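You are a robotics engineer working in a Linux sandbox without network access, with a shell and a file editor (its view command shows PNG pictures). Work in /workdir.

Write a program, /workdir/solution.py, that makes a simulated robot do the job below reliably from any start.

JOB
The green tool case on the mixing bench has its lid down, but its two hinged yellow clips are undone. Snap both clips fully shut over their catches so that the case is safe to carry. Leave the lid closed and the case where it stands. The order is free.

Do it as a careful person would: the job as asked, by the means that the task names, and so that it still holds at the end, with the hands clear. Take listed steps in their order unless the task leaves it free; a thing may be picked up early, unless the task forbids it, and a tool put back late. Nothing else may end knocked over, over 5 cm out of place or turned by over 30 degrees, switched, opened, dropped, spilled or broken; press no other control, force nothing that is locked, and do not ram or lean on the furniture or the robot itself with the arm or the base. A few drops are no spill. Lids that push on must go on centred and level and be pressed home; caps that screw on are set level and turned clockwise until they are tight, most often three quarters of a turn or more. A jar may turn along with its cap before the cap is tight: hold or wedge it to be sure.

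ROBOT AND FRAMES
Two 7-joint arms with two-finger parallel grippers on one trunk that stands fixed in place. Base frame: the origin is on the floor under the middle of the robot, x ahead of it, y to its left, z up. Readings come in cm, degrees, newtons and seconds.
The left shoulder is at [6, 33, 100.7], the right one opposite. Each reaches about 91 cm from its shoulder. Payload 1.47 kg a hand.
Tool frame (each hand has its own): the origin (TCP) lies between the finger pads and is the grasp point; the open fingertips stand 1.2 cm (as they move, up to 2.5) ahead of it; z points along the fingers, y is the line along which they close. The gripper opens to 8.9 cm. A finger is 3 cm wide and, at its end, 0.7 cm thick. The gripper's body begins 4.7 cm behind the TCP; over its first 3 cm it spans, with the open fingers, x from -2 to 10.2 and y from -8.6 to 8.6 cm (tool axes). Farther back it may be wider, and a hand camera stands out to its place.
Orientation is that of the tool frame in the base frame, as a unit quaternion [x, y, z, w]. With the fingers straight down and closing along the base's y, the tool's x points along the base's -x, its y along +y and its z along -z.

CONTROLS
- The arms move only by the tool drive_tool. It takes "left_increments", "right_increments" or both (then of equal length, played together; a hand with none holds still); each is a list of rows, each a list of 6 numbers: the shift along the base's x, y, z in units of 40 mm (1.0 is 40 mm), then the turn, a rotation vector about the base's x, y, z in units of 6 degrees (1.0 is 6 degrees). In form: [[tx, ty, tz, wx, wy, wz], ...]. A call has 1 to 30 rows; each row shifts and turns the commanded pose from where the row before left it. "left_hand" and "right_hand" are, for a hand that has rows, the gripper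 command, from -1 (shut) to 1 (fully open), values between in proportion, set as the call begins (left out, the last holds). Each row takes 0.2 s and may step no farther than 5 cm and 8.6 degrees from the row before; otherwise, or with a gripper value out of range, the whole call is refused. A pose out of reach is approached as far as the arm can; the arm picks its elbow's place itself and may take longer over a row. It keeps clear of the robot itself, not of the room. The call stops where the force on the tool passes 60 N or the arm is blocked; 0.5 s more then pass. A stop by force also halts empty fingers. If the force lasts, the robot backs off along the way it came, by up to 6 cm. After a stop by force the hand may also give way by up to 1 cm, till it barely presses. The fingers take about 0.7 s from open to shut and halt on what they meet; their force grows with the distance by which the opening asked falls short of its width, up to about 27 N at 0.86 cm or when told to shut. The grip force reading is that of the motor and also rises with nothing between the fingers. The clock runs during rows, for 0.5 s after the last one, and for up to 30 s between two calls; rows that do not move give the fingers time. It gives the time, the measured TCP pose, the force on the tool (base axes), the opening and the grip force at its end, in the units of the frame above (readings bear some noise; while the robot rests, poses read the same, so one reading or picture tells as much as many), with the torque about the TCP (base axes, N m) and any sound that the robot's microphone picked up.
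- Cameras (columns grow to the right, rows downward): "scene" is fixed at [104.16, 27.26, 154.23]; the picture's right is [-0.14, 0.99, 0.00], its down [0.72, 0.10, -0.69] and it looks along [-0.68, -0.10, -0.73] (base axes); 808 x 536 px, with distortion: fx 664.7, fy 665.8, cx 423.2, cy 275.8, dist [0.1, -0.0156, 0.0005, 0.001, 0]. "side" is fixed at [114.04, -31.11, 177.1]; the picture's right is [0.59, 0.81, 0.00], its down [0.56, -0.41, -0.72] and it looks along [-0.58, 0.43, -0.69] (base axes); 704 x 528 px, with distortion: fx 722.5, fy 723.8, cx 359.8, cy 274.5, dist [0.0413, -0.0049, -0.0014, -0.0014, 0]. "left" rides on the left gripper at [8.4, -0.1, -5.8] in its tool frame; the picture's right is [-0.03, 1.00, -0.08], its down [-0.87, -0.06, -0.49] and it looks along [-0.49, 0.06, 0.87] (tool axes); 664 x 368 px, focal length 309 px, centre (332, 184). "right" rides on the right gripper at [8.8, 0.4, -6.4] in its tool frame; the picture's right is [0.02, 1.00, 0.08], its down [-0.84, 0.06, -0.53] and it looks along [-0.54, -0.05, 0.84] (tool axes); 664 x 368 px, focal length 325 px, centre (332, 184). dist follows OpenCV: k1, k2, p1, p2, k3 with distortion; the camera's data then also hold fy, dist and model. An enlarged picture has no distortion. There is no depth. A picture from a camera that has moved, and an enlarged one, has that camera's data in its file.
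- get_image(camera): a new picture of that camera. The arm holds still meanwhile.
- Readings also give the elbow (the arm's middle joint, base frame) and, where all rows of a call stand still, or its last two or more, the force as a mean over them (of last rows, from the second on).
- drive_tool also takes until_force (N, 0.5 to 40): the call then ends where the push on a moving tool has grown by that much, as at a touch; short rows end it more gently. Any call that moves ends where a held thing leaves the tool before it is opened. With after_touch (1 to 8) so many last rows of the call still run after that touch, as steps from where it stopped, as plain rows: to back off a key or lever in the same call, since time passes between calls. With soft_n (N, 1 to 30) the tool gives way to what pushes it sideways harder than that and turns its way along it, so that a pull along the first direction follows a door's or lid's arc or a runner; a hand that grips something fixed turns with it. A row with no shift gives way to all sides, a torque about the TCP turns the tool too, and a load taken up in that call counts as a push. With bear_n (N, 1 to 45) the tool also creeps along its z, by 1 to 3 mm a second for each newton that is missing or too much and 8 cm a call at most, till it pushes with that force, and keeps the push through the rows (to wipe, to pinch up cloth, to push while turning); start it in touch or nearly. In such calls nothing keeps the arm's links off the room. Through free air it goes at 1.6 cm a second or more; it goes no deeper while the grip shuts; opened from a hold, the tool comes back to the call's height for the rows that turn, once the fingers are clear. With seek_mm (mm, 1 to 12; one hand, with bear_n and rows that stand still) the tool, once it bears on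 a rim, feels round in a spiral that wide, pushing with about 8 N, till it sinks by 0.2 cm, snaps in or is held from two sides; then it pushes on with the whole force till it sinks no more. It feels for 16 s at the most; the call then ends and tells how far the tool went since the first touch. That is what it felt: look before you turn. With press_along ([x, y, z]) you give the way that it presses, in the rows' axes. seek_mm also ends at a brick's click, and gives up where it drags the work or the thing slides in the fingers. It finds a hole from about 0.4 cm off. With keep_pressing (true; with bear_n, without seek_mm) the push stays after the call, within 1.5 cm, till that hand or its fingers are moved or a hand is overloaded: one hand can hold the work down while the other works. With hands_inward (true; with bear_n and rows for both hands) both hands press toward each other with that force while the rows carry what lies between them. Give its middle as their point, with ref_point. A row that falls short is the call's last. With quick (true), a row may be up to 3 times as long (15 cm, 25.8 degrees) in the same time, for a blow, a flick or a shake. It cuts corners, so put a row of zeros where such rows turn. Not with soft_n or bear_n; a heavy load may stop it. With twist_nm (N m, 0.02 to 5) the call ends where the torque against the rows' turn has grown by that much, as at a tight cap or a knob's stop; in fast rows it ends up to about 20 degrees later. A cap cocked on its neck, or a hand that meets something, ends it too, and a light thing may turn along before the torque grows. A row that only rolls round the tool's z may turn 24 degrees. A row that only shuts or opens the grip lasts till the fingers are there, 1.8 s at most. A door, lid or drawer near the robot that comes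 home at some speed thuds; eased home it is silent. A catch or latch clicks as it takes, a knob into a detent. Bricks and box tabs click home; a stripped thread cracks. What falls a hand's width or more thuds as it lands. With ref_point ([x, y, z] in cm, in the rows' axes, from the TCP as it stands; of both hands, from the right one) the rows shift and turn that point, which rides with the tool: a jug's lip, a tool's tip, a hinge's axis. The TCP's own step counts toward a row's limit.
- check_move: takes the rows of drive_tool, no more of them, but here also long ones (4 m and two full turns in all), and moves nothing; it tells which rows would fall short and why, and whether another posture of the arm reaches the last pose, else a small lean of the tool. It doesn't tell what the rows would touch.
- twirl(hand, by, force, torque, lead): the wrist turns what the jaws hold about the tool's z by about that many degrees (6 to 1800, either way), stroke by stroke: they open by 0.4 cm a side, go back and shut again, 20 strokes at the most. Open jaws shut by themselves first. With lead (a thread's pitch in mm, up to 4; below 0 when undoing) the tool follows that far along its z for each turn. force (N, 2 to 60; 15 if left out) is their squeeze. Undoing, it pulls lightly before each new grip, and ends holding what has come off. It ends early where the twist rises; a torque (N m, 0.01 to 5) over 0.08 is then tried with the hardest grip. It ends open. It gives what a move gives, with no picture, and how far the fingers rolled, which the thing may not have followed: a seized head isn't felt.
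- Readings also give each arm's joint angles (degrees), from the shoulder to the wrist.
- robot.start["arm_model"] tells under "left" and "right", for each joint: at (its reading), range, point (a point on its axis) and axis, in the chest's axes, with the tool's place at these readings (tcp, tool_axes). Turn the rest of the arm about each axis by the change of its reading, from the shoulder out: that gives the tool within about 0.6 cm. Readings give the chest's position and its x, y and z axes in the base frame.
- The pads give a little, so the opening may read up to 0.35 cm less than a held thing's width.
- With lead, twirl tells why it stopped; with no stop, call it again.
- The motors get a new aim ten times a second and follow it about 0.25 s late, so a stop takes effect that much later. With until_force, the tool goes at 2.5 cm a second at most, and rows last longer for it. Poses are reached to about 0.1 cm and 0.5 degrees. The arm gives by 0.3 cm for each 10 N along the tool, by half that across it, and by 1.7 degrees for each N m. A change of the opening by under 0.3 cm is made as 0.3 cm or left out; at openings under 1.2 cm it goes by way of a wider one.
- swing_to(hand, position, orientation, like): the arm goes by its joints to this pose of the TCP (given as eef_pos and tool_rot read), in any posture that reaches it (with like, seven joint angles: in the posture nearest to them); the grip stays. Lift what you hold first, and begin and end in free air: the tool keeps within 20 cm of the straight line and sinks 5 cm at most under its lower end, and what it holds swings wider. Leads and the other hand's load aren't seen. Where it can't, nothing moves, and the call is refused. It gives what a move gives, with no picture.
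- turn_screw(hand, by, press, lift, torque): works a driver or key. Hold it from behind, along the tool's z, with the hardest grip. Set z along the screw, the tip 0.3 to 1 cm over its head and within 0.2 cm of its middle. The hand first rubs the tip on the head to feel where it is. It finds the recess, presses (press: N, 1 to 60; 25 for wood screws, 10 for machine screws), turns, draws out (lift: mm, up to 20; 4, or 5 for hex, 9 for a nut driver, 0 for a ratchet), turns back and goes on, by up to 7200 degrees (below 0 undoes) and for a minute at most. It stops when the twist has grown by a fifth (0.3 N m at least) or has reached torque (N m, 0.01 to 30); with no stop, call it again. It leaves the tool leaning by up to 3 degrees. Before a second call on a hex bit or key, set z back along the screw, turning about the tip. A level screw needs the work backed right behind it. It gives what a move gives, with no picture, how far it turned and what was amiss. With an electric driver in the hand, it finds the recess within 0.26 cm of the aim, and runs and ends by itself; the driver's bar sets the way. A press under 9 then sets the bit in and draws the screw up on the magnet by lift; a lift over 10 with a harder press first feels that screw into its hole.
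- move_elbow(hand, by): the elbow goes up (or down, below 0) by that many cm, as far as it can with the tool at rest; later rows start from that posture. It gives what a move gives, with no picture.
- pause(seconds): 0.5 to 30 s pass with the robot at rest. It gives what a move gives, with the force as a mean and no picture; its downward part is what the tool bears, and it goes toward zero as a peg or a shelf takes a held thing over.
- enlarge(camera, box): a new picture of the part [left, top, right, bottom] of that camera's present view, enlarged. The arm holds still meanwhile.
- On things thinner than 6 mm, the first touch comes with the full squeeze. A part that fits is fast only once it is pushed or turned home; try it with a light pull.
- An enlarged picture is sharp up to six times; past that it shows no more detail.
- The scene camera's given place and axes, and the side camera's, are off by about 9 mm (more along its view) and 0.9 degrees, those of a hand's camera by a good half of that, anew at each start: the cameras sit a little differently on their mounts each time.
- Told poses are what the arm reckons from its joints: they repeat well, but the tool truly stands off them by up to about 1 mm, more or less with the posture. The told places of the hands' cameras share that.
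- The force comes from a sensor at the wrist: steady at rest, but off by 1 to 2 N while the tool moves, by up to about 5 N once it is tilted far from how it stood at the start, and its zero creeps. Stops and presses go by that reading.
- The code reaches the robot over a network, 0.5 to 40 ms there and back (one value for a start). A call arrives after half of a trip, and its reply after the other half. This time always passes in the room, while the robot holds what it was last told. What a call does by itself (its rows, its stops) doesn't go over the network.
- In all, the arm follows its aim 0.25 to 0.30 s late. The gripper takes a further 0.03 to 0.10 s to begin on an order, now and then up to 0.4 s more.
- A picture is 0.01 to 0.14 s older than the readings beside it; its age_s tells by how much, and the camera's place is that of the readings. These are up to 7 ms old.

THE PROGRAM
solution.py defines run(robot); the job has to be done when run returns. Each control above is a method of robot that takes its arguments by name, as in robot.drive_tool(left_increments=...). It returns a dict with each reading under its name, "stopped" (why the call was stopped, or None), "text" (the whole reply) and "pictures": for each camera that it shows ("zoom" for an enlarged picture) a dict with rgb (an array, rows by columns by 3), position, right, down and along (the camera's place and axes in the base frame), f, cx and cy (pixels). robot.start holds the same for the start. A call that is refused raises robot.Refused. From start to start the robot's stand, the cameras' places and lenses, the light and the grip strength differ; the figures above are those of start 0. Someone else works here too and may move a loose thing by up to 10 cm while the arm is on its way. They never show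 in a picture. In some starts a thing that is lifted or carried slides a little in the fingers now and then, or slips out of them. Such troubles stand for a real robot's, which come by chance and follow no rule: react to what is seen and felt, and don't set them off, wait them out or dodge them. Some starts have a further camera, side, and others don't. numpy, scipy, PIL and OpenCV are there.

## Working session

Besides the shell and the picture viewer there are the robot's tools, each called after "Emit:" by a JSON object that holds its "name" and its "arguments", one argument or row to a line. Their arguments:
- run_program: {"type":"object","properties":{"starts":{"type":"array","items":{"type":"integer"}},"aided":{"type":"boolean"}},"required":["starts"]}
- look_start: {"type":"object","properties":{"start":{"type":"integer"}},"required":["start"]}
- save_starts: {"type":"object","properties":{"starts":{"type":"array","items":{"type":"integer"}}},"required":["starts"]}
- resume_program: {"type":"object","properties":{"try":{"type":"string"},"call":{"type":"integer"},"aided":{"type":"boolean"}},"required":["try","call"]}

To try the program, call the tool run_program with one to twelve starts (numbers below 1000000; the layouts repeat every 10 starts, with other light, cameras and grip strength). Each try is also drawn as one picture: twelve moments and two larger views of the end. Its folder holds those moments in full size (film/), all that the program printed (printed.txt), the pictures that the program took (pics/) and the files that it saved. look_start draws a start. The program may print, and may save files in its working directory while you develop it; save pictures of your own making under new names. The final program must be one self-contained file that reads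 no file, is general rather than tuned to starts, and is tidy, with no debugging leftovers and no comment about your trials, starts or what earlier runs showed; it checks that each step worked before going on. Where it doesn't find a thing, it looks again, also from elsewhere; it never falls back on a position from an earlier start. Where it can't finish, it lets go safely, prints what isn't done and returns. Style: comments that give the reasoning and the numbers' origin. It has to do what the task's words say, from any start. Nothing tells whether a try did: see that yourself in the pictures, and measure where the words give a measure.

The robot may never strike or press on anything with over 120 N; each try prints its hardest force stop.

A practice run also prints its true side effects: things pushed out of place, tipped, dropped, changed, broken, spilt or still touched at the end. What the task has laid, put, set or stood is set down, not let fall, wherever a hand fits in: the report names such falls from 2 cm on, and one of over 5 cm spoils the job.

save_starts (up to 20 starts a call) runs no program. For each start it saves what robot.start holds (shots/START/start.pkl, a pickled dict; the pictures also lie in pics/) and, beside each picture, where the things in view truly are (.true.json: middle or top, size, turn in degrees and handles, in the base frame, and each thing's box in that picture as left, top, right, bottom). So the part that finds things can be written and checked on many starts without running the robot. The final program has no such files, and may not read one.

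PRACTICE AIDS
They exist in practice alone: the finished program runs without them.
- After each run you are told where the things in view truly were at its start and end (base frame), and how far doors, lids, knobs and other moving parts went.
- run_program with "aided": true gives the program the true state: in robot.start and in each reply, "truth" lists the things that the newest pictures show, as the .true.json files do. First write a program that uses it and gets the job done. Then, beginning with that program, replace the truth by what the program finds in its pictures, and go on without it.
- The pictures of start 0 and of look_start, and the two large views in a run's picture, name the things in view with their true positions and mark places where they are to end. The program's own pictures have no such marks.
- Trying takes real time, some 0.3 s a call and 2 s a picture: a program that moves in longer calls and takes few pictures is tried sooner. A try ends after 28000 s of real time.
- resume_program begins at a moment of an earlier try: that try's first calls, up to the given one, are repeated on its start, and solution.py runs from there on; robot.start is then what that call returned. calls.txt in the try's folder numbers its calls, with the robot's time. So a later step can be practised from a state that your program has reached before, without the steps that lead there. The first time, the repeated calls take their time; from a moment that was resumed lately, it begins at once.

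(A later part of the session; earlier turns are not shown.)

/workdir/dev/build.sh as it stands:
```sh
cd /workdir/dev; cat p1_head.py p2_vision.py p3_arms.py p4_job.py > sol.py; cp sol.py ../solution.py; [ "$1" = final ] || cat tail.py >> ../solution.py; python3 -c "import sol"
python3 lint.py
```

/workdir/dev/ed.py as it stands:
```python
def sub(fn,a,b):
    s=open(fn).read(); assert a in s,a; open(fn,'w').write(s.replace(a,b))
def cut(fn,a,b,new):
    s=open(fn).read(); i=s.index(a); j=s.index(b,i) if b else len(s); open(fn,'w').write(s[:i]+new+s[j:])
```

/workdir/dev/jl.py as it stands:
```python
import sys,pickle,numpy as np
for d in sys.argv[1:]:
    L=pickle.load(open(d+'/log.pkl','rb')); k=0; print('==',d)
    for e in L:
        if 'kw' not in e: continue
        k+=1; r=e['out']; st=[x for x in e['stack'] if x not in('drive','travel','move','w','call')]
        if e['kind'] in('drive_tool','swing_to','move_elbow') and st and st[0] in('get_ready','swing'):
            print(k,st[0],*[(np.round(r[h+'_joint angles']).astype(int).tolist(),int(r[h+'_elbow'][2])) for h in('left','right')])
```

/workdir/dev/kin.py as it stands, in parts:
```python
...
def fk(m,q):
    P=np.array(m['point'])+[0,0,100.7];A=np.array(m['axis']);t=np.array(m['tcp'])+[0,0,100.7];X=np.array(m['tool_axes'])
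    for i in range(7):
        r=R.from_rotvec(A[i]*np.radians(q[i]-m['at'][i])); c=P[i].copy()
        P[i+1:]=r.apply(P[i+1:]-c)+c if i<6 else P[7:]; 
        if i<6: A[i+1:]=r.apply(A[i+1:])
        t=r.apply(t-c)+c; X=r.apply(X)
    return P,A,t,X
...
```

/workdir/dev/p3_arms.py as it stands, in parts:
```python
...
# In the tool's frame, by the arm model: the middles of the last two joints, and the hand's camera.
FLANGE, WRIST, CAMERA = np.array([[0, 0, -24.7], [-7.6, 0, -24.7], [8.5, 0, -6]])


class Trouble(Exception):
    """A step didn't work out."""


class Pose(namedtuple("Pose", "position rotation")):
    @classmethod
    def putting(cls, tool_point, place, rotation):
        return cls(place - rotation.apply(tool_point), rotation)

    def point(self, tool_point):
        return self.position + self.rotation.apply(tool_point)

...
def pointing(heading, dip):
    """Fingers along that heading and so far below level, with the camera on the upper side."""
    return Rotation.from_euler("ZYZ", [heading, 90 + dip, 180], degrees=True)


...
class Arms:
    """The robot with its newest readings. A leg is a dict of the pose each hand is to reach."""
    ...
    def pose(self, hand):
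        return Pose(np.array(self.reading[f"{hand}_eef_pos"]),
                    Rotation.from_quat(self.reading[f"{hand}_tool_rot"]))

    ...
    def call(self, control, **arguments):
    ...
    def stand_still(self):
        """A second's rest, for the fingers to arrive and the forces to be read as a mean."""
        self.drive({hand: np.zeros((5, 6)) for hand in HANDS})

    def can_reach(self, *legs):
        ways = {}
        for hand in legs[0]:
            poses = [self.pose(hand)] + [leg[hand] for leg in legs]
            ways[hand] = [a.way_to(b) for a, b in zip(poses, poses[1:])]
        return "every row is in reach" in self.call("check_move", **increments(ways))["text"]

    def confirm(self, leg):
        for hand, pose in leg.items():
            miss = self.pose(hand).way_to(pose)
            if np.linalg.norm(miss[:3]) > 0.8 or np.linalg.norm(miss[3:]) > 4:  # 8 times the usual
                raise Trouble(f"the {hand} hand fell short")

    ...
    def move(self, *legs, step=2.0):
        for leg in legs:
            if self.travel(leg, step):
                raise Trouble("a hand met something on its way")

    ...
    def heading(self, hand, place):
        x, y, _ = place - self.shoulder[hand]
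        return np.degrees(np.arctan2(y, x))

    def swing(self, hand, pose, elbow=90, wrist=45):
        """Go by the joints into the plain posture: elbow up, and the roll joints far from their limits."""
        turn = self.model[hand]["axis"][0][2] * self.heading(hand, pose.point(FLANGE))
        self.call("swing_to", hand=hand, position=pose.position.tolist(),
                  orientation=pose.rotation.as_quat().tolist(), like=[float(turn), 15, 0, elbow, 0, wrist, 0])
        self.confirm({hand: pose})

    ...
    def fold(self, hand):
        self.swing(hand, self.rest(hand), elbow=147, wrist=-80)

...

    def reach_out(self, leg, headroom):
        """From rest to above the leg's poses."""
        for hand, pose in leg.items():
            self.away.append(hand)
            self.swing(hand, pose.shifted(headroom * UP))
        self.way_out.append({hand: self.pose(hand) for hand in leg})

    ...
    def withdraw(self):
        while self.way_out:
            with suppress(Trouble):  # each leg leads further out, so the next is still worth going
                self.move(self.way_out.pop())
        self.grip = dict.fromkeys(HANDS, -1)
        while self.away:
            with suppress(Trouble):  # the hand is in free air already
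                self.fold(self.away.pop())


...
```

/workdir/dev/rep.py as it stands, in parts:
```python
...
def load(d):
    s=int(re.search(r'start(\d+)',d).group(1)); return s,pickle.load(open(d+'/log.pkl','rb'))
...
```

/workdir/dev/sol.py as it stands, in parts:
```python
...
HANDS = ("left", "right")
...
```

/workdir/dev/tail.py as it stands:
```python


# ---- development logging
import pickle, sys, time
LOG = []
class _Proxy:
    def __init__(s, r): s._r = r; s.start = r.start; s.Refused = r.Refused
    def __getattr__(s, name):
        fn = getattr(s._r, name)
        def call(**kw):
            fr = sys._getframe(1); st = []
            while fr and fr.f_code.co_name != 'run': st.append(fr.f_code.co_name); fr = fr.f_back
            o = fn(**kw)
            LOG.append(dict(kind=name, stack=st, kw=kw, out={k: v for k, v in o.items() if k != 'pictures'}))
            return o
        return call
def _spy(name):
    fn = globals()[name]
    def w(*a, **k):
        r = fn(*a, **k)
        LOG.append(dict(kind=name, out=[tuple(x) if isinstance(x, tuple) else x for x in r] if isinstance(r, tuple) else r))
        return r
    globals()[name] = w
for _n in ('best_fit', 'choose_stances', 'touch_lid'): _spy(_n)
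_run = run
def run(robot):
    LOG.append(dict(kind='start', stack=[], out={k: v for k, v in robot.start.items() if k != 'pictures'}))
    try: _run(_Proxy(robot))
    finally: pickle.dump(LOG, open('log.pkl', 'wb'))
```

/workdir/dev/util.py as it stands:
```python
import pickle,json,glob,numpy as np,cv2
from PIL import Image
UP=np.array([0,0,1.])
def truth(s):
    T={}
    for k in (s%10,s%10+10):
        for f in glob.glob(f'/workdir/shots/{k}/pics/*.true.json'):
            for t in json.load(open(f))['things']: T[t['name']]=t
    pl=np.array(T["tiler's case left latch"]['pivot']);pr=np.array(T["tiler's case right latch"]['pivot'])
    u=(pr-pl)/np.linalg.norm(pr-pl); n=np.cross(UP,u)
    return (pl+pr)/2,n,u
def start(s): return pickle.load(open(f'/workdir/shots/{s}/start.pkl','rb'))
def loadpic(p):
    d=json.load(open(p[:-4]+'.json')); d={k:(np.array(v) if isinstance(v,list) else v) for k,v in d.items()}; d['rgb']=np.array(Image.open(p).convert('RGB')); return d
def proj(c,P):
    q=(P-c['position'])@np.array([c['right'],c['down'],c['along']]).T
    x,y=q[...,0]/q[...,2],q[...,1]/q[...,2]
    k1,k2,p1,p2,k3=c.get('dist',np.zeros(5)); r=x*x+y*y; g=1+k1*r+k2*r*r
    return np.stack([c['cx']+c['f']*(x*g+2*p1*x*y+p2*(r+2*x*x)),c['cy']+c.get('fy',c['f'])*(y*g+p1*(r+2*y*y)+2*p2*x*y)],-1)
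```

```bash
cd /workdir/dev; python3 - <<'E'
from util import *
from kin import fk
f=lambda v,k=0:' '.join('%.*f'%(k,x) for x in np.ravel(v))
m=start(0)['arm_model']['right']
for q in([0,1,0,148,0,-81,0],[0,15,0,133,0,-81,0],[0,12,0,138,0,-83,0],[0,15,0,133,0,-92,0],[0,15,0,140,0,-88,0]):
    P,A,t,X=fk(m,q); a=A[4]*np.sign(A[4]@(P[4]-P[3])); print(q,'elbow',f(P[3],1),'knee',f(P[4]-34.25*a,1),'wrist',f(P[4],1),'flange',f(t-24.7*X[2],1),'tcp',f(t,1),'z',f(X[2],2))
for s in range(10):
    T={}
    for k in (s,s+10):
        for fn in glob.glob(f'/workdir/shots/{k}/pics/*.true.json'):
            for t in json.load(open(fn))['things']: T[t['name']]=t
    print(s,[(n,f(t['centre'][:2]),f(t['size']),t['foot_top_z'][1]) for n,t in T.items() if t.get('foot_top_z',[0,0])[1]>103 and 'size' in t and np.hypot(*t['centre'][:2])<130])
def clear(q):
    P,A,t,X=fk(m,q); a=A[4]*np.sign(A[4]@(P[4]-P[3])); p=P[4]-np.linspace(0,34.25,15)[:,None]*a; s=p[:,:2]@[.747,.664]+5.64
    return min(np.hypot(np.maximum(s,0),141-p[:,2]).min(),np.hypot(np.maximum(abs(s+9)-2,0),138-p[:,2]).min())
for a in([19,16,18,76,-5,88,-143],[10,14,23,78,-5,90,-148],[28,10,12,82,-2,88,-139],[27,13,20,99,11,29,-23],[69,32,-35,93,39,4,-20],[61,9,-34,87,12,78,-78],[50,10,-26,82,7,85,-80]):
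    print(a,'%.1f'%clear(a),[round(min(clear(np.array(a)*(1-t)+np.array(b)*t) for t in np.linspace(0,1,20)),1) for b in([10,1,-10,148,0,-81,0],[0,15,0,133,0,-81,0],[20,15,-20,133,0,-81,0],[-20,15,20,133,0,-81,0],[0,15,0,140,0,-88,0])])
E
```

```text
[0, 1, 0, 148, 0, -81, 0] elbow 11.8 -33.0 129.9 knee 18.4 -33.0 133.9 wrist 36.0 -33.0 104.5 flange 33.2 -33.0 111.6 tcp 56.1 -33.0 120.8 z 0.93 -0.00 0.37
[0, 15, 0, 133, 0, -81, 0] elbow 18.6 -33.0 127.6 knee 25.2 -33.0 131.7 wrist 43.4 -33.0 102.7 flange 40.4 -33.0 109.7 tcp 63.1 -33.0 119.3 z 0.92 -0.00 0.39
[0, 12, 0, 138, 0, -83, 0] elbow 17.2 -33.0 128.3 knee 23.9 -33.0 132.1 wrist 41.1 -33.0 102.5 flange 38.1 -33.0 109.5 tcp 60.8 -33.0 119.1 z 0.92 -0.00 0.39
[0, 15, 0, 133, 0, -92, 0] elbow 18.6 -33.0 127.6 knee 25.2 -33.0 131.7 wrist 43.4 -33.0 102.7 flange 39.1 -33.0 109.0 tcp 59.6 -33.0 122.8 z 0.83 -0.00 0.56
[0, 15, 0, 140, 0, -88, 0] elbow 18.6 -33.0 127.6 knee 25.7 -33.0 130.9 wrist 40.2 -33.0 99.9 flange 37.2 -33.0 106.9 tcp 59.9 -33.0 116.5 z 0.92 -0.00 0.39
0 []
1 []
2 []
3 []
4 []
5 []
6 []
7 []
8 []
9 []
[19, 16, 18, 76, -5, 88, -143] 5.8 [np.float64(5.3), np.float64(5.8), np.float64(5.8), np.float64(5.8), np.float64(5.8)]
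[10, 14, 23, 78, -5, 90, -148] 5.3 [np.float64(5.0), np.float64(5.3), np.float64(5.3), np.float64(5.3), np.float64(5.3)]
[28, 10, 12, 82, -2, 88, -139] 4.6 [np.float64(4.5), np.float64(4.6), np.float64(4.6), np.float64(4.6), np.float64(4.6)]
[27, 13, 20, 99, 11, 29, -23] 6.2 [np.float64(6.1), np.float64(6.2), np.float64(6.2), np.float64(6.2), np.float64(6.2)]
[69, 32, -35, 93, 39, 4, -20] 15.5 [np.float64(6.1), np.float64(9.6), np.float64(10.0), np.float64(9.1), np.float64(10.5)]
[61, 9, -34, 87, 12, 78, -78] 4.3 [np.float64(4.3), np.float64(4.3), np.float64(4.3), np.float64(4.3), np.float64(4.3)]
[50, 10, -26, 82, 7, 85, -80] 4.5 [np.float64(4.4), np.float64(4.5), np.float64(4.5), np.float64(4.5), np.float64(4.5)]
```

Emit:
{"name": "save_starts", "arguments": {
  "starts": [40,50,60,70,80,90,100,110,120,130,45,55,65,75,85,95]
}}

```text
shots/40: start.pkl, pics/000_scene.true.json, pics/000_right.true.json, pics/000_left.true.json, pics/000_side.true.json
shots/50: start.pkl, pics/000_scene.true.json, pics/000_right.true.json, pics/000_left.true.json, pics/000_side.true.json
shots/60: start.pkl, pics/000_scene.true.json, pics/000_right.true.json, pics/000_left.true.json, pics/000_side.true.json
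shots/70: start.pkl, pics/000_scene.true.json, pics/000_right.true.json, pics/000_left.true.json, pics/000_side.true.json
shots/80: start.pkl, pics/000_scene.true.json, pics/000_right.true.json, pics/000_left.true.json, pics/000_side.true.json
shots/90: start.pkl, pics/000_scene.true.json, pics/000_right.true.json, pics/000_left.true.json, pics/000_side.true.json
shots/100: start.pkl, pics/000_scene.true.json, pics/000_right.true.json, pics/000_left.true.json, pics/000_side.true.json
shots/110: start.pkl, pics/000_scene.true.json, pics/000_right.true.json, pics/000_left.true.json, pics/000_side.true.json
shots/120: start.pkl, pics/000_scene.true.json, pics/000_right.true.json, pics/000_left.true.json, pics/000_side.true.json
shots/130: start.pkl, pics/000_scene.true.json, pics/000_right.true.json, pics/000_left.true.json, pics/000_side.true.json
shots/45: start.pkl, pics/000_scene.true.json, pics/000_right.true.json, pics/000_left.true.json, pics/000_side.true.json
shots/55: start.pkl, pics/000_scene.true.json, pics/000_right.true.json, pics/000_left.true.json, pics/000_side.true.json
shots/65: start.pkl, pics/000_scene.true.json, pics/000_right.true.json, pics/000_left.true.json, pics/000_side.true.json
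shots/75: start.pkl, pics/000_scene.true.json, pics/000_right.true.json, pics/000_left.true.json, pics/000_side.true.json
shots/85: start.pkl, pics/000_scene.true.json, pics/000_right.true.json, pics/000_left.true.json, pics/000_side.true.json
shots/95: start.pkl, pics/000_scene.true.json, pics/000_right.true.json, pics/000_left.true.json, pics/000_side.true.json
```

```bash
cd /workdir/dev; python3 - <<'E'
from util import *
from kin import fk
f=lambda v,k=0:' '.join('%.*f'%(k,x) for x in np.ravel(v))
def clear(m,q):
    P,A,t,X=fk(m,q); a=A[4]*np.sign(A[4]@(P[4]-P[3])); p=P[4]-np.linspace(0,34.25,15)[:,None]*a; s=p[:,:2]@[.747,.664]+5.64
    return min(np.hypot(np.maximum(s,0),141-p[:,2]).min(),np.hypot(np.maximum(abs(s+9)-2,0),138-p[:,2]).min()),p[-1]
for s in list(range(0,140,10))+list(range(5,100,10)):
    st=start(s); T={}
    for fn in glob.glob(f'/workdir/shots/{s}/pics/*.true.json'):
        for t in json.load(open(fn))['things']: T[t['name']]=t
    c,k=clear(st['arm_model']['right'],st['right_joint angles'])
    print(s,'L',f(st['left_joint angles'][:4]),'| R',f(st['right_eef_pos']),'J',f(st['right_joint angles']),'knee',f(k),'clear %.1f'%c,'bench',T["tiler's case"]['foot_top_z'][0])
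print([(n,t.get('centre'),t.get('size'),t.get('foot_top_z')) for n,t in T.items() if 'mix' in n])
E
```

```text
0 L -61 -39 33 118 | R 39 -3 109 J 148 -54 -63 99 -49 106 -99 knee 33 -43 125 clear 15.8 bench 86.0
10 L 56 -44 -30 123 | R 52 -3 110 J 19 16 18 76 -5 88 -143 knee 18 -28 135 clear 6.0 bench 86.0
20 L 76 -53 -37 120 | R 53 -7 111 J 10 14 23 78 -5 90 -148 knee 17 -30 136 clear 5.2 bench 86.0
30 L -81 -28 47 108 | R 46 0 111 J 28 10 12 82 -2 88 -139 knee 15 -27 136 clear 4.5 bench 86.0
40 L 51 -41 -29 125 | R 39 -7 114 J 141 -49 -59 96 -43 109 -103 knee 29 -45 127 clear 11.7 bench 86.0
50 L 63 -46 -33 120 | R 46 -1 108 J 27 7 12 90 -2 83 -141 knee 14 -28 137 clear 4.1 bench 86.0Traceback (most recent call last):
  File "<stdin>", line 12, in <module>
KeyError: "tiler's case"
```

```bash
cd /workdir/dev; cat > l0.py <<'E'
from util import *
from kin import fk
f=lambda v,k=0:' '.join('%.*f'%(k,x) for x in np.ravel(v))
def clear(m,q):
    P,A,t,X=fk(m,q); a=A[4]*np.sign(A[4]@(P[4]-P[3])); p=P[4]-np.linspace(0,34.25,15)[:,None]*a; s=p[:,:2]@[.747,.664]+5.64
    return min(np.hypot(np.maximum(s,0),141-p[:,2]).min(),np.hypot(np.maximum(abs(s+9)-2,0),138-p[:,2]).min()),p[-1]
for s in list(range(0,140,10))+list(range(5,100,10)):
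    st=start(s); T={}
    for fn in glob.glob(f'/workdir/shots/{s}/pics/*.true.json'):
        for t in json.load(open(fn))['things']: T[t['name']]=t
    c,k=clear(st['arm_model']['right'],st['right_joint angles'])
    print(s,'L',f(st['left_joint angles'][:4]),'| R',f(st['right_eef_pos']),'J',f(st['right_joint angles']),'knee',f(k),'clear %.1f'%c,'lid',T["tiler's case lid"]['centre'],st['chest position'][2])
print([(n,t.get('centre'),t.get('size'),t.get('foot_top_z')) for n,t in T.items() if 'mix' in n])
E
python3 l0.py
```

```text
0 L -61 -39 33 118 | R 39 -3 109 J 148 -54 -63 99 -49 106 -99 knee 33 -43 125 clear 15.8 lid [69.2, 34.4, 95.5] 100.7
10 L 56 -44 -30 123 | R 52 -3 110 J 19 16 18 76 -5 88 -143 knee 18 -28 135 clear 6.0 lid [69.2, 34.4, 95.5] 100.7
20 L 76 -53 -37 120 | R 53 -7 111 J 10 14 23 78 -5 90 -148 knee 17 -30 136 clear 5.2 lid [69.2, 34.4, 95.5] 100.69
30 L -81 -28 47 108 | R 46 0 111 J 28 10 12 82 -2 88 -139 knee 15 -27 136 clear 4.5 lid [69.2, 34.4, 95.5] 100.7
40 L 51 -41 -29 125 | R 39 -7 114 J 141 -49 -59 96 -43 109 -103 knee 29 -45 127 clear 11.7 lid [69.2, 34.4, 95.5] 100.71
50 L 63 -46 -33 120 | R 46 -1 108 J 27 7 12 90 -2 83 -141 knee 14 -28 137 clear 4.1 lid [69.2, 34.4, 95.5] 100.69
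60 L 63 -42 -23 116 | R 54 -10 113 J 14 13 14 75 -3 93 -152 knee 17 -29 136 clear 5.1 lid [69.2, 34.4, 95.5] 100.69
70 L 63 -42 -23 116 | R 53 -6 110 J 6 16 30 77 -8 89 -145 knee 19 -30 135 clear 5.7 lid [69.2, 34.4, 95.5] 100.69
80 L 54 -38 -19 118 | R 46 -2 114 J -18 20 72 77 -19 96 -129 knee 20 -34 135 clear 5.7 lid [69.2, 34.4, 95.5] 100.73
90 L 49 -35 -27 126 | R 46 -2 109 J -28 27 86 87 -27 91 -123 knee 24 -37 133 clear 7.4 lid [69.2, 34.4, 95.5] 100.7
100 L -59 -37 40 122 | R 46 -2 109 J -26 42 98 85 -42 99 -113 knee 30 -40 128 clear 12.7 lid [69.2, 34.4, 95.5] 100.7
110 L 89 -54 -44 119 | R 46 -1 105 J 26 6 13 95 -2 78 -141 knee 14 -27 137 clear 4.2 lid [69.2, 34.4, 95.5] 100.69
120 L 58 -39 -31 118 | R 39 -2 117 J -30 36 109 81 -36 108 -109 knee 26 -40 131 clear 8.7 lid [69.2, 34.4, 95.5] 100.7
130 L 67 -43 -25 116 | R 52 -7 108 J 5 12 28 85 -6 84 -147 knee 17 -30 136 clear 4.9 lid [69.2, 34.4, 95.5] 100.7
5 L 101 -42 -66 107 | R 37 -13 110 J 41 -21 -6 116 -2 84 -144 knee 3 -37 138 clear 1.1 lid [80.2, 9.8, 94.9] 100.7Traceback (most recent call last):
  File "/workdir/dev/l0.py", line 12, in <module>
    print(s,'L',f(st['left_joint angles'][:4]),'| R',f(st['right_eef_pos']),'J',f(st['right_joint angles']),'knee',f(k),'clear %.1f'%c,'lid',T["tiler's case lid"]['centre'],st['chest position'][2])
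                                                                                                                                             ~^^^^^^^^^^^^^^^^^^^^
KeyError: "tiler's case lid"
```

```bash
cd /workdir/dev; python3 - <<'E'
from ed import *
sub('p3_arms.py','''[8.5, 0, -6]])

''','''[8.5, 0, -6]])

# Postures by the arm model: the wrist's place ahead of and above the shoulder, the fingers' dip,
# and the bends of elbow and wrist that go with them. All keep the wrist higher than the case.
Posture = namedtuple("Posture", "ahead above dip bends")
TUCKED = Posture(30, 4, -22, (147, -80))  # the upper arm upright, with the forearm at its lowest
HALF_BENT = Posture(45, 18, 50, (105, 20))  # this and the next: the upper arm 14 degrees forward
RESTING = Posture(39, 7, -22, (127, -72))

''')
cut('p3_arms.py','    def swing(self','    def reach_out(self','''    def swing(self, hand, pose, bends=(90, 45)):
        """Go by the joints into the plain posture: elbow up, and the roll joints far from their limits."""
        turn = self.model[hand]["axis"][0][2] * self.heading(hand, pose.point(FLANGE))
        try:
            self.call("swing_to", hand=hand, position=pose.position.tolist(),
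                      orientation=pose.rotation.as_quat().tolist(),
                      like=[float(turn), 15, 0, bends[0], 0, bends[1], 0])
        except Trouble:
            if not self.can_reach({hand: pose}):
                raise
            self.move({hand: pose})
        self.confirm({hand: pose})

    def pose_in(self, hand, posture, heading=0):
        wrist = self.shoulder[hand] + pointing(heading, 0).apply([posture.above, 0, posture.ahead])
        return Pose.putting(WRIST, wrist, pointing(heading, posture.dip))

    def take(self, hand, posture, heading=0):
        self.swing(hand, self.pose_in(hand, posture, heading), posture.bends)

    def get_ready(self):
        """Bring the arms to rest while keeping their elbows low: things may hang over the robot."""
        for hand in HANDS:
            place, rotation = self.pose(hand)
            heading, (_, lean, *_, roll) = self.heading(hand, place), self.model[hand]["at"]
            # Half of the roll comes first, so that the last joint turns away from its limit.
            unroll = Rotation.from_rotvec(-roll / 2 * np.array(self.model[hand]["axis"][6]), degrees=True)
            with suppress(Trouble):  # the last swing finishes what these steps leave
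                self.move({hand: Pose(place, unroll * rotation)})
                if lean < 0:  # the elbow has to pass over the shoulder, so tuck it in first
                    self.move({hand: self.pose_in(hand, TUCKED, heading)})
                    self.take(hand, TUCKED)
                else:
                    self.take(hand, HALF_BENT, heading)
            self.take(hand, RESTING)

''')
sub('p3_arms.py','self.fold(self.away.pop())','self.take(self.away.pop(), RESTING)')
E
sh build.sh
```

```text
(no output)
```

Emit:
{"name": "run_program", "arguments": {
  "starts": [10,40,50,100,11],
  "aided": true
}}

```text
start 10: the program ran to its end; ended at 22 s after 9 calls; force stops 0; side effects: none; picture: runs/024_start10/film.png
truly, at the start (base frame, cm): tiler's case left latch middle [55.6, 23.4, 91.1], turned to 80.0 degrees (shut 0.0, open 80.0); tiler's case right latch middle [75.3, 18.0, 91.1], turned to 80.0 degrees (shut 0.0, open 80.0); mixing scale tare button middle [41.3, 54.1, 87.9], slid to -0.0 (shut 0.0, open 0.2); tiler's case lid middle [69.2, 34.4, 95.5], turned to -0.0 degrees (shut 0.0, open 105.0); tiler's case middle [69.3, 34.6, 89.4], turned -15.0 degrees; mixing scale middle [40.0, 64.2, 86.9], turned -25.0 degrees
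truly, at the end (base frame, cm): tiler's case left latch middle [55.6, 23.4, 91.1], turned to 80.0 degrees (shut 0.0, open 80.0); tiler's case right latch middle [75.3, 18.0, 91.1], turned to 80.0 degrees (shut 0.0, open 80.0); tiler's case lid middle [69.2, 34.4, 95.5], turned to -0.0 degrees (shut 0.0, open 105.0); tiler's case middle [69.3, 34.6, 89.4], turned -15.0 degrees; mug middle [92.3, -13.1, 80.8], turned -42.0 degrees; primer pot middle [72.7, 61.2, 91.0], turned 14.0 degrees; paint pot middle [87.0, 53.5, 91.5], turned 30.0 degrees
truly, parts that move: tiler's case left latch turns from 0 (shut) to 80 (open) degrees: 80 at the start, 80 to 80 on the way, 80 at the end; tiler's case right latch turns from 0 (shut) to 80 (open) degrees: 80 at the start, 80 to 80 on the way, 80 at the end; mixing scale tare button slides from 0 (shut) to 2 (open) mm: -0 at the start, -0 to -0 on the way, -0 at the end; tiler's case lid turns from 0 (shut) to 105 (open) degrees: -0 at the start, -0 to -0 on the way, -0 at the end
Stopping: a hand met something on its way.
NOT DONE: the left clip isn't shut.
NOT DONE: the right clip isn't shut.

start 40: the program ran to its end; ended at 201 s after 116 calls; force stops 0; side effects: none; picture: runs/024_start40/film.png
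truly, at the start (base frame, cm): tiler's case left latch middle [55.6, 23.4, 91.1], turned to 80.0 degrees (shut 0.0, open 80.0); tiler's case right latch middle [75.3, 18.0, 91.1], turned to 80.0 degrees (shut 0.0, open 80.0); mixing scale tare button middle [41.3, 54.1, 87.9], slid to -0.0 (shut 0.0, open 0.2); tiler's case lid middle [69.2, 34.4, 95.5], turned to -0.0 degrees (shut 0.0, open 105.0); tiler's case middle [69.3, 34.6, 89.4], turned -15.0 degrees; mixing scale middle [40.0, 64.2, 86.9], turned -25.0 degrees
truly, at the end (base frame, cm): tiler's case left latch middle [56.1, 25.0, 92.6], turned to 0.0 degrees (shut 0.0, open 80.0); tiler's case right latch middle [75.8, 19.6, 92.6], turned to 0.0 degrees (shut 0.0, open 80.0); tiler's case lid middle [69.2, 34.3, 95.5], turned to -0.0 degrees (shut 0.0, open 105.0); tiler's case middle [69.2, 34.5, 89.4], turned -15.0 degrees; primer pot middle [72.7, 61.2, 91.0], turned 14.0 degrees
truly, parts that move: tiler's case left latch turns from 0 (shut) to 80 (open) degrees: 80 at the start, -0 to 80 on the way, 0 at the end; tiler's case right latch turns from 0 (shut) to 80 (open) degrees: 80 at the start, -0 to 80 on the way, 0 at the end; mixing scale tare button slides from 0 (shut) to 2 (open) mm: -0 at the start, -0 to -0 on the way, -0 at the end; tiler's case lid turns from 0 (shut) to 105 (open) degrees: -0 at the start, -0 to -0 on the way, -0 at the end
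The left clip is shut.
The right clip is shut.

start 50: the program ran to its end; ended at 23 s after 9 calls; force stops 0; side effects: board lifter mast is still touched; picture: runs/024_start50/film.png
truly, at the start (base frame, cm): tiler's case left latch middle [55.6, 23.4, 91.1], turned to 80.0 degrees (shut 0.0, open 80.0); tiler's case right latch middle [75.3, 18.0, 91.1], turned to 80.0 degrees (shut 0.0, open 80.0); mixing scale tare button middle [41.3, 54.1, 87.9], slid to -0.0 (shut 0.0, open 0.2); tiler's case lid middle [69.2, 34.4, 95.5], turned to -0.0 degrees (shut 0.0, open 105.0); tiler's case middle [69.3, 34.6, 89.4], turned -15.0 degrees; mixing scale middle [40.0, 64.2, 86.9], turned -25.0 degrees
truly, at the end (base frame, cm): tiler's case left latch middle [55.6, 23.4, 91.1], turned to 80.0 degrees (shut 0.0, open 80.0); tiler's case right latch middle [75.3, 18.0, 91.1], turned to 80.0 degrees (shut 0.0, open 80.0); tiler's case lid middle [69.2, 34.4, 95.5], turned to -0.0 degrees (shut 0.0, open 105.0); tiler's case middle [69.3, 34.6, 89.4], turned -15.0 degrees; mug middle [92.3, -13.1, 80.8], turned -42.0 degrees; primer pot middle [72.7, 61.2, 91.0], turned 14.0 degrees; paint pot middle [87.0, 53.5, 91.5], turned 30.0 degrees
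truly, parts that move: tiler's case left latch turns from 0 (shut) to 80 (open) degrees: 80 at the start, 80 to 80 on the way, 80 at the end; tiler's case right latch turns from 0 (shut) to 80 (open) degrees: 80 at the start, 80 to 80 on the way, 80 at the end; mixing scale tare button slides from 0 (shut) to 2 (open) mm: -0 at the start, -0 to -0 on the way, -0 at the end; tiler's case lid turns from 0 (shut) to 105 (open) degrees: -0 at the start, -0 to -0 on the way, -0 at the end
Stopping: a hand met something on its way.
NOT DONE: the left clip isn't shut.
NOT DONE: the right clip isn't shut.

start 100: the program ran to its end; ended at 22 s after 9 calls; force stops 0; side effects: board lifter mast is still touched; picture: runs/024_start100/film.png
truly, at the start (base frame, cm): tiler's case left latch middle [55.6, 23.4, 91.1], turned to 80.0 degrees (shut 0.0, open 80.0); tiler's case right latch middle [75.3, 18.0, 91.1], turned to 80.0 degrees (shut 0.0, open 80.0); mixing scale tare button middle [41.3, 54.1, 87.9], slid to -0.0 (shut 0.0, open 0.2); tiler's case lid middle [69.2, 34.4, 95.5], turned to -0.0 degrees (shut 0.0, open 105.0); tiler's case middle [69.3, 34.6, 89.4], turned -15.0 degrees; mixing scale middle [40.0, 64.2, 86.9], turned -25.0 degrees
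truly, at the end (base frame, cm): tiler's case left latch middle [55.6, 23.4, 91.1], turned to 80.0 degrees (shut 0.0, open 80.0); tiler's case right latch middle [75.3, 18.0, 91.1], turned to 80.0 degrees (shut 0.0, open 80.0); tiler's case lid middle [69.2, 34.4, 95.5], turned to -0.0 degrees (shut 0.0, open 105.0); tiler's case middle [69.3, 34.6, 89.4], turned -15.0 degrees; mug middle [92.3, -13.1, 80.8], turned -42.0 degrees; primer pot middle [72.7, 61.2, 91.0], turned 14.0 degrees; paint pot middle [87.0, 53.6, 91.5], turned 30.0 degrees
truly, parts that move: tiler's case left latch turns from 0 (shut) to 80 (open) degrees: 80 at the start, 80 to 80 on the way, 80 at the end; tiler's case right latch turns from 0 (shut) to 80 (open) degrees: 80 at the start, 80 to 80 on the way, 80 at the end; mixing scale tare button slides from 0 (shut) to 2 (open) mm: -0 at the start, -0 to -0 on the way, -0 at the end; tiler's case lid turns from 0 (shut) to 105 (open) degrees: -0 at the start, -0 to -0 on the way, -0 at the end
Stopping: a hand met something on its way.
NOT DONE: the left clip isn't shut.
NOT DONE: the right clip isn't shut.

start 11: the program ran to its end; ended at 210 s after 120 calls; force stops 0; side effects: none; picture: runs/024_start11/film.png
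truly, at the start (base frame, cm): tiler's case left latch middle [66.3, -0.2, 92.1], turned to 80.0 degrees (shut 0.0, open 80.0); tiler's case right latch middle [51.3, -13.9, 92.1], turned to 80.0 degrees (shut 0.0, open 80.0); mixing scale tare button middle [60.8, 9.8, 88.9], slid to -0.0 (shut 0.0, open 0.2); mixing scale middle [64.3, 19.4, 87.9], turned -53.0 degrees; tiler's case lid middle [68.3, -17.5, 96.4], turned to -0.0 degrees (shut 0.0, open 105.0); tiler's case middle [68.5, -17.6, 90.4], turned -138.0 degrees
truly, at the end (base frame, cm): tiler's case left latch middle [67.5, -1.4, 93.6], turned to 0.0 degrees (shut 0.0, open 80.0); tiler's case right latch middle [52.4, -15.1, 93.6], turned to 0.0 degrees (shut 0.0, open 80.0); tiler's case lid middle [68.3, -17.4, 96.4], turned to -0.0 degrees (shut 0.0, open 105.0); mixing scale middle [64.3, 19.4, 87.9], turned -53.0 degrees; tiler's case middle [68.4, -17.6, 90.4], turned -138.0 degrees; mixing scale tare button middle [60.8, 9.8, 88.9], slid to -0.0 (shut 0.0, open 0.2)
truly, parts that move: tiler's case left latch turns from 0 (shut) to 80 (open) degrees: 80 at the start, -0 to 80 on the way, 0 at the end; tiler's case right latch turns from 0 (shut) to 80 (open) degrees: 80 at the start, -0 to 80 on the way, 0 at the end; mixing scale tare button slides from 0 (shut) to 2 (open) mm: -0 at the start, -0 to -0 on the way, -0 at the end; tiler's case lid turns from 0 (shut) to 105 (open) degrees: -0 at the start, -0 to -0 on the way, -0 at the end
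The left clip is shut.
The right clip is shut.
```

```bash
cd /workdir/dev; python3 jl.py ../runs/024_start{10,50,100}; python3 jl.py ../runs/024_start40 | head -10; cut -c1-260 ../runs/024_start10/calls.txt; python3 - <<'E'
import pickle
L=pickle.load(open('../runs/024_start10/log.pkl','rb'))
for e in L[-3:]: print(e['kind'],e['stack'],e['out']['text'][:420].replace('\n',' '))
E
```

```text
== ../runs/024_start10
1 get_ready ([34, -38, -18, 124, -11, 92, -86], 127) ([19, 16, 18, 76, -5, 88, -143], 127)
2 get_ready ([111, -59, -77, 148, 0, -81, -65], 116) ([19, 16, 18, 76, -5, 88, -143], 127)
3 swing ([6, 1, -6, 148, 0, -80, 0], 129) ([19, 16, 18, 76, -5, 88, -143], 127)
4 swing ([5, 11, -6, 128, 0, -71, 1], 128) ([19, 16, 18, 76, -5, 88, -143], 127)
5 get_ready ([5, 11, -6, 128, 0, -71, 1], 128) ([24, 16, 12, 76, -3, 88, -73], 127)
6 swing ([5, 11, -6, 128, 0, -71, 1], 128) ([34, 12, -1, 107, 1, 21, 0], 128)
8 swing ([5, 11, -6, 128, 0, -71, 1], 128) ([92, 4, -67, 124, -9, -2, 7], 129)
== ../runs/024_start50
1 get_ready ([41, -38, -22, 121, -14, 95, -85], 126) ([27, 7, 12, 90, -2, 83, -141], 129)
2 get_ready ([109, -54, -79, 148, 0, -81, -59], 118) ([27, 7, 12, 90, -2, 83, -141], 129)
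3 swing ([9, 1, -9, 148, 0, -81, 0], 129) ([27, 7, 12, 90, -2, 83, -141], 129)
4 swing ([3, 11, -3, 128, 0, -71, 0], 128) ([27, 7, 12, 90, -2, 83, -141], 129)
5 get_ready ([3, 11, -3, 128, 0, -71, 0], 128) ([30, 7, 9, 90, -1, 83, -71], 129)
6 swing ([3, 11, -3, 128, 0, -71, 0], 128) ([34, 12, 4, 106, -2, 22, 1], 128)
8 swing ([3, 11, -3, 128, 0, -71, 0], 128) ([-44, 0, 68, 123, -43, -2, 37], 129)
== ../runs/024_start100
1 get_ready ([-39, -30, 27, 123, 13, 84, 87], 128) ([-26, 42, 98, 85, -42, 99, -113], 122)
2 get_ready ([-107, -58, 78, 148, 0, -81, 63], 117) ([-26, 42, 98, 86, -42, 99, -113], 122)
3 swing ([-6, 1, 6, 148, 0, -81, 0], 129) ([-26, 42, 98, 85, -42, 99, -113], 122)
4 swing ([3, 11, -3, 128, 0, -72, 1], 128) ([-26, 42, 98, 86, -42, 99, -113], 122)
5 get_ready ([3, 11, -3, 128, 0, -72, 1], 128) ([-28, 32, 90, 86, -32, 93, -63], 125)
6 swing ([3, 11, -3, 128, 0, -72, 1], 128) ([37, 12, 1, 107, -1, 21, 1], 128)
8 swing ([3, 11, -3, 128, 0, -72, 1], 128) ([-43, 0, 67, 123, -42, -2, 36], 129)
== ../runs/024_start40
1 get_ready ([31, -35, -16, 126, -9, 89, -86], 127) ([141, -49, -59, 96, -43, 109, -103], 121)
2 get_ready ([113, -64, -76, 148, 0, -81, -69], 114) ([141, -49, -59, 96, -43, 109, -103], 121)
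3 swing ([5, 1, -5, 148, 0, -81, 0], 129) ([141, -49, -59, 96, -43, 109, -103], 121)
4 swing ([4, 11, -5, 128, 0, -71, 1], 128) ([141, -49, -59, 96, -43, 109, -103], 121)
5 get_ready ([4, 11, -5, 128, 0, -71, 1], 128) ([132, -39, -61, 97, -34, 102, -59], 125)
6 get_ready ([4, 11, -5, 128, 0, -71, 1], 128) ([72, 1, -33, 148, 1, -81, 0], 129)
7 swing ([4, 11, -5, 128, 0, -71, 1], 128) ([48, 1, -48, 148, 0, -80, 1], 129)
8 swing ([4, 11, -5, 128, 0, -71, 1], 128) ([4, 11, -4, 128, 0, -71, 1], 128)
9 swing ([4, -21, 1, 115, 0, 49, 0], 129) ([4, 11, -4, 128, 0, -71, 1], 128)
1 3.6 s drive_tool
2 9.8 s drive_tool
3 12.7 s swing_to
4 13.9 s swing_to
5 17.5 s drive_tool
6 19.6 s swing_to
7 19.7 s check_move
8 22.3 s drive_tool
swing_to ['call', 'swing', 'take', 'get_ready'] clock: 19.6 left_eef_pos: [65.09, 32.99, 124.0] left_tool_rot: [0.56, 0.0, 0.829, 0.001] left_wrist_force: [-1.4, 1.7, 0.7] left_moment: [-0.05, 0.16, -0.34] left_width: 0.0 left_gripper_force: 22.5 left_joint angles: [5.1, 10.9, -5.7, 128.1, -0.2, -70.9, 1.4] left_elbow: [16.7, 32.62, 128.5] right_eef_pos: [61.74, 3.66, 104.64] right_tool_rot: [0.901, 0.267, 0.328, -0.099] right_wrist_force: [1.6, -0.4, 0.7] right_m
check_move ['call', 'can_reach', 'swing', 'take', 'get_ready'] every row is in reach
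drive_tool ['call', 'drive', 'travel', 'move', 'swing', 'take', 'get_ready'] clock: 22.3 left_eef_pos: [65.09, 32.95, 124.01] left_tool_rot: [0.56, -0.001, 0.829, 0.002] left_wrist_force: [-1.3, 1.7, 0.9] left_moment: [-0.03, 0.21, -0.36] left_width: 0.0 left_gripper_force: 22.9 left_joint angles: [5.1, 10.9, -5.7, 128.1, -0.2, -70.9, 1.3] left_elbow: [16.7, 32.62, 128.5] right_eef_pos: [62.53, -4.83, 109.05] right_tool_rot: [0.852, 0.216, 0.471, -0.074] right_wrist_force: [2.0, -0.7, 2.1] ri
```

```bash
cd /workdir/dev; cat odd.py; for d in ../runs/0[12]*_start*[05]; do [ -f $d/log.pkl ] && python3 odd.py $d | cut -c1-250; done 2>&1 | head -50; grep -il "leant" -r ../runs/*/ | head
```

```text
import sys,pickle,numpy as np
for d in sys.argv[1:]:
    L=pickle.load(open(d+'/log.pkl','rb')); k=0; print('==',d)
    for e in L:
        if 'kw' not in e: continue
        k+=1; r=e['out']
        odd=[x for x in r if 'reach' in x and 'every row' not in x or 'short' in x]
        odd+=[x for x in r if "leant" in x]
        if e["kind"] in ("drive_tool","swing_to") and (odd or (r['stopped'] and 'changed by' not in r['stopped'])):
            print(k,e['stack'][1:6],[(x,r[x]) for x in odd],r['stopped'],*[(np.round(r[h+'_joint angles']).astype(int).tolist(),np.round(r[h+'_eef_pos']).astype(int).tolist()) for h in('left','right')])
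== ../runs/010_start0
4 [] [('the right forearm leant on something, up to 23 N', '')] stopped (right hand): the arm was blocked; the commanded pose is now the measured one ([-2, -22, 1, 101, 1, 91, 0], [44, 33, 121]) ([126, -44, -52, 89, -38, 109, -84], [41, -12, 121])
5 ['travel', 'move', 'look_down_on', 'find_case'] [('the right forearm leant on something, up to 83 N', '')] stopped in row 5 (right hand): the arm was blocked (forearm on something outside); the commanded pose is now the measured one ([-1, -23, 1, 1
6 ['travel', 'move', 'withdraw', 'find_case'] [('the right forearm leant on something, up to 55 N', '')] stopped in row 5 (right hand): the arm was blocked (forearm on something outside); the commanded pose is now the measured one ([-1, -23, 1, 104, 
== ../runs/012_start0
118 ['travel', 'move', 'withdraw'] [('right hand out of reach, approached as far as the arm can', 'row 1 (row 1: joint 1 at its end (1 is at the shoulder); short by 0.9 cm and 0.0 degrees)')] None ([-26, 39, 39, 78, -75, 62, 89], [78, 45, 100]) ([175
== ../runs/012_start5
2 ['travel', 'move', 'get_ready'] [('the right forearm leant on something, up to 8 N', '')] None ([84, -28, -66, 104, -26, 88, -88], [50, 33, 109]) ([21, -8, -19, 105, -3, 82, -106], [50, -33, 109])
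3 ['travel', 'move', 'get_ready'] [('the right forearm leant on something, up to 60 N', '')] stopped in row 7 (right hand): the arm was blocked; the commanded pose is now the measured one ([72, -31, -58, 112, -23, 78, -64], [50, 33, 109]) ([19, -11, 
== ../runs/020_start0
6 ['swing', 'fold', 'get_ready'] [('the right forearm leant on something, up to 22 N', '')] stopped (right hand): the arm was blocked (forearm on something outside); the commanded pose is now the measured one ([-13, 4, 14, 126, 2, -30, -2], [70, 33, 
== ../runs/020_start5
== ../runs/021_start0
== ../runs/022_start10
5 ['drive', 'travel', 'move', 'get_ready'] [('the right forearm leant on something, up to 40 N', '')] stopped in row 4 (right hand): the arm was blocked (forearm on something outside); the commanded pose is now the measured one ([8, 1, -8, 148, 0, -8
== ../runs/022_start15
== ../runs/022_start20
5 ['drive', 'travel', 'move', 'get_ready'] [('the right forearm leant on something, up to 29 N', '')] stopped in row 3 (right hand): the arm was blocked (forearm on something outside); the commanded pose is now the measured one ([6, 1, -6, 148, 0, -8
== ../runs/022_start25
== ../runs/024_start10
8 ['drive', 'travel', 'move', 'swing', 'take'] [('the right forearm leant on something, up to 32 N', '')] stopped in row 7 (right hand): the arm was blocked (forearm on something outside); the commanded pose is now the measured one ([5, 11, -6, 128, 
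== ../runs/024_start100
8 ['drive', 'travel', 'move', 'swing', 'take'] [('the right forearm leant on something, up to 49 N', '')] stopped in row 8 (right hand): the arm was blocked (forearm on something outside); the commanded pose is now the measured one ([3, 11, -3, 128, 
== ../runs/024_start40
6 ['drive', 'travel', 'move', 'get_ready'] [('the right forearm leant on something, up to 54 N', '')] None ([4, 11, -5, 128, 0, -71, 1], [65, 33, 124]) ([72, 1, -33, 148, 1, -81, 0], [45, -1, 121])
61 ['drive', 'travel', 'move', 'swing', 'take'] [('the right forearm leant on something, up to 42 N', '')] stopped in row 8 (right hand): the arm was blocked; the commanded pose is now the measured one ([-26, -13, 9, 118, -13, 43, 26], [57, 50, 113])
== ../runs/024_start50
8 ['drive', 'travel', 'move', 'swing', 'take'] [('the right forearm leant on something, up to 37 N', '')] stopped in row 8 (right hand): the arm was blocked (forearm on something outside); the commanded pose is now the measured one ([3, 11, -3, 128, 
../runs/010_start0/log.pkl
../runs/012_start5/log.pkl
../runs/020_start0/log.pkl
../runs/022_start10/log.pkl
../runs/022_start20/log.pkl
../runs/024_start10/log.pkl
../runs/024_start100/log.pkl
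../runs/024_start40/log.pkl
../runs/024_start50/log.pkl
```

View /workdir/runs/024_start50/film.png

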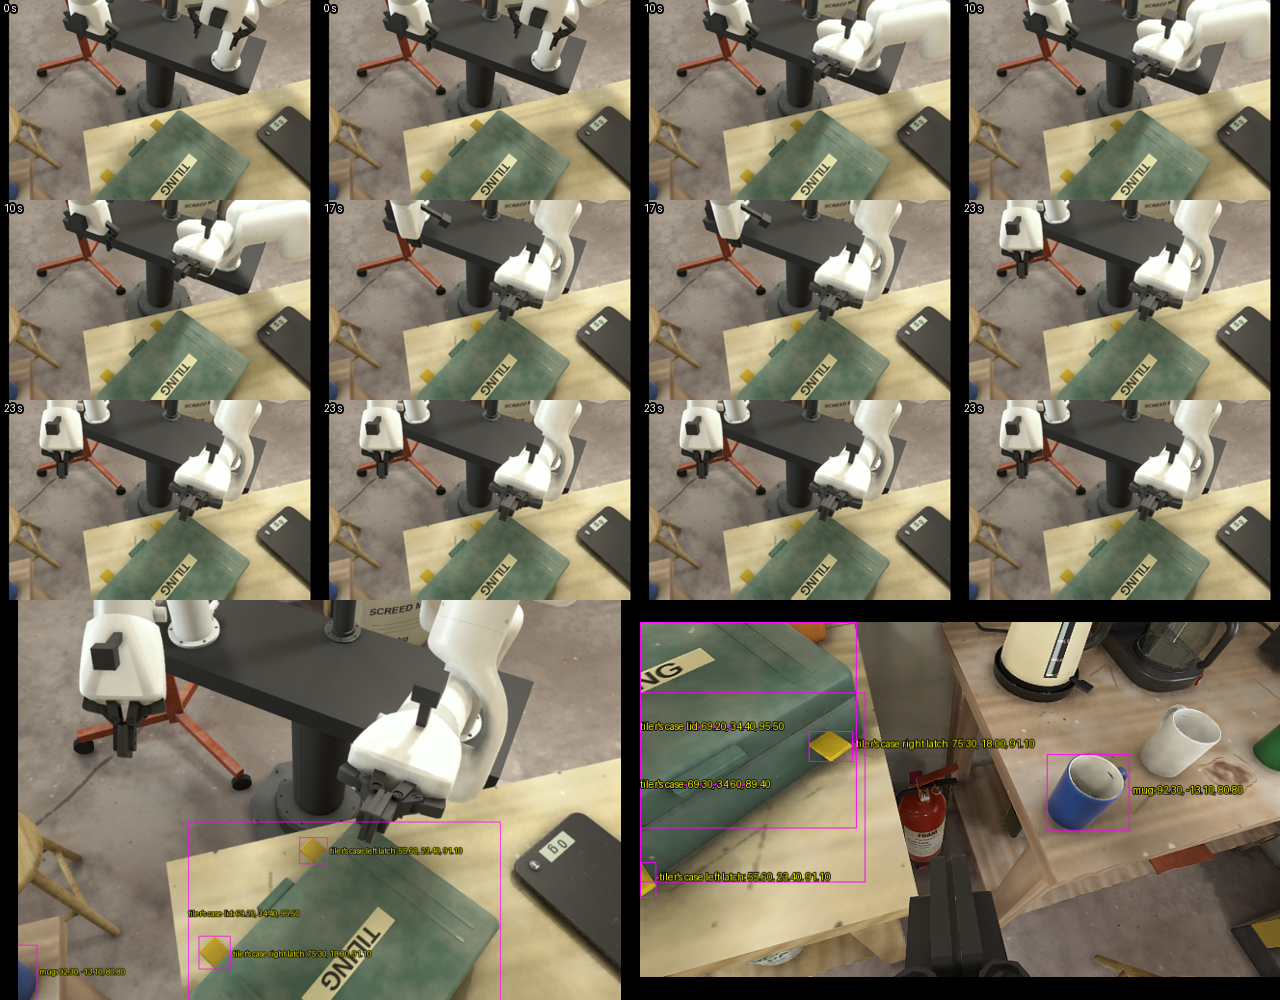

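```bash
cd /workdir/dev; python3 - <<'E'
from ed import *
cut('p3_arms.py','''        try:
            self.call("swing_to"''','''        self.confirm({hand: pose})

    def pose_in''','''        self.call("swing_to", hand=hand, position=pose.position.tolist(),
                  orientation=pose.rotation.as_quat().tolist(),
                  like=[float(turn), 15, 0, bends[0], 0, bends[1], 0])
''')
E
sh build.sh final; cat >> ../solution.py <<'E'

def run(robot):
    a=Arms(robot); h='right'
    def t(name,p,hd):
        try:
            a.take(h,p,hd); print(name,hd,'ok',np.round(a.reading[h+'_joint angles']).astype(int).tolist(),[k for k in a.reading if 'leant' in k]); return True
        except Trouble as e: print(name,hd,str(e)[26:46])
    a.stand_still()
    for name,p,hd in (('rest',RESTING,0),('rest',RESTING,33),('tuck',TUCKED,0),('half',HALF_BENT,0),('far',Posture(44,7,-22,(117,-66)),0),('level',Posture(39,7,0,(127,-50)),0),('low',Posture(37,2,-22,(133,-80)),0)):
        if not t('HALF',HALF_BENT,33): continue
        t(name,p,hd)
E
```

```text
(no output)
```

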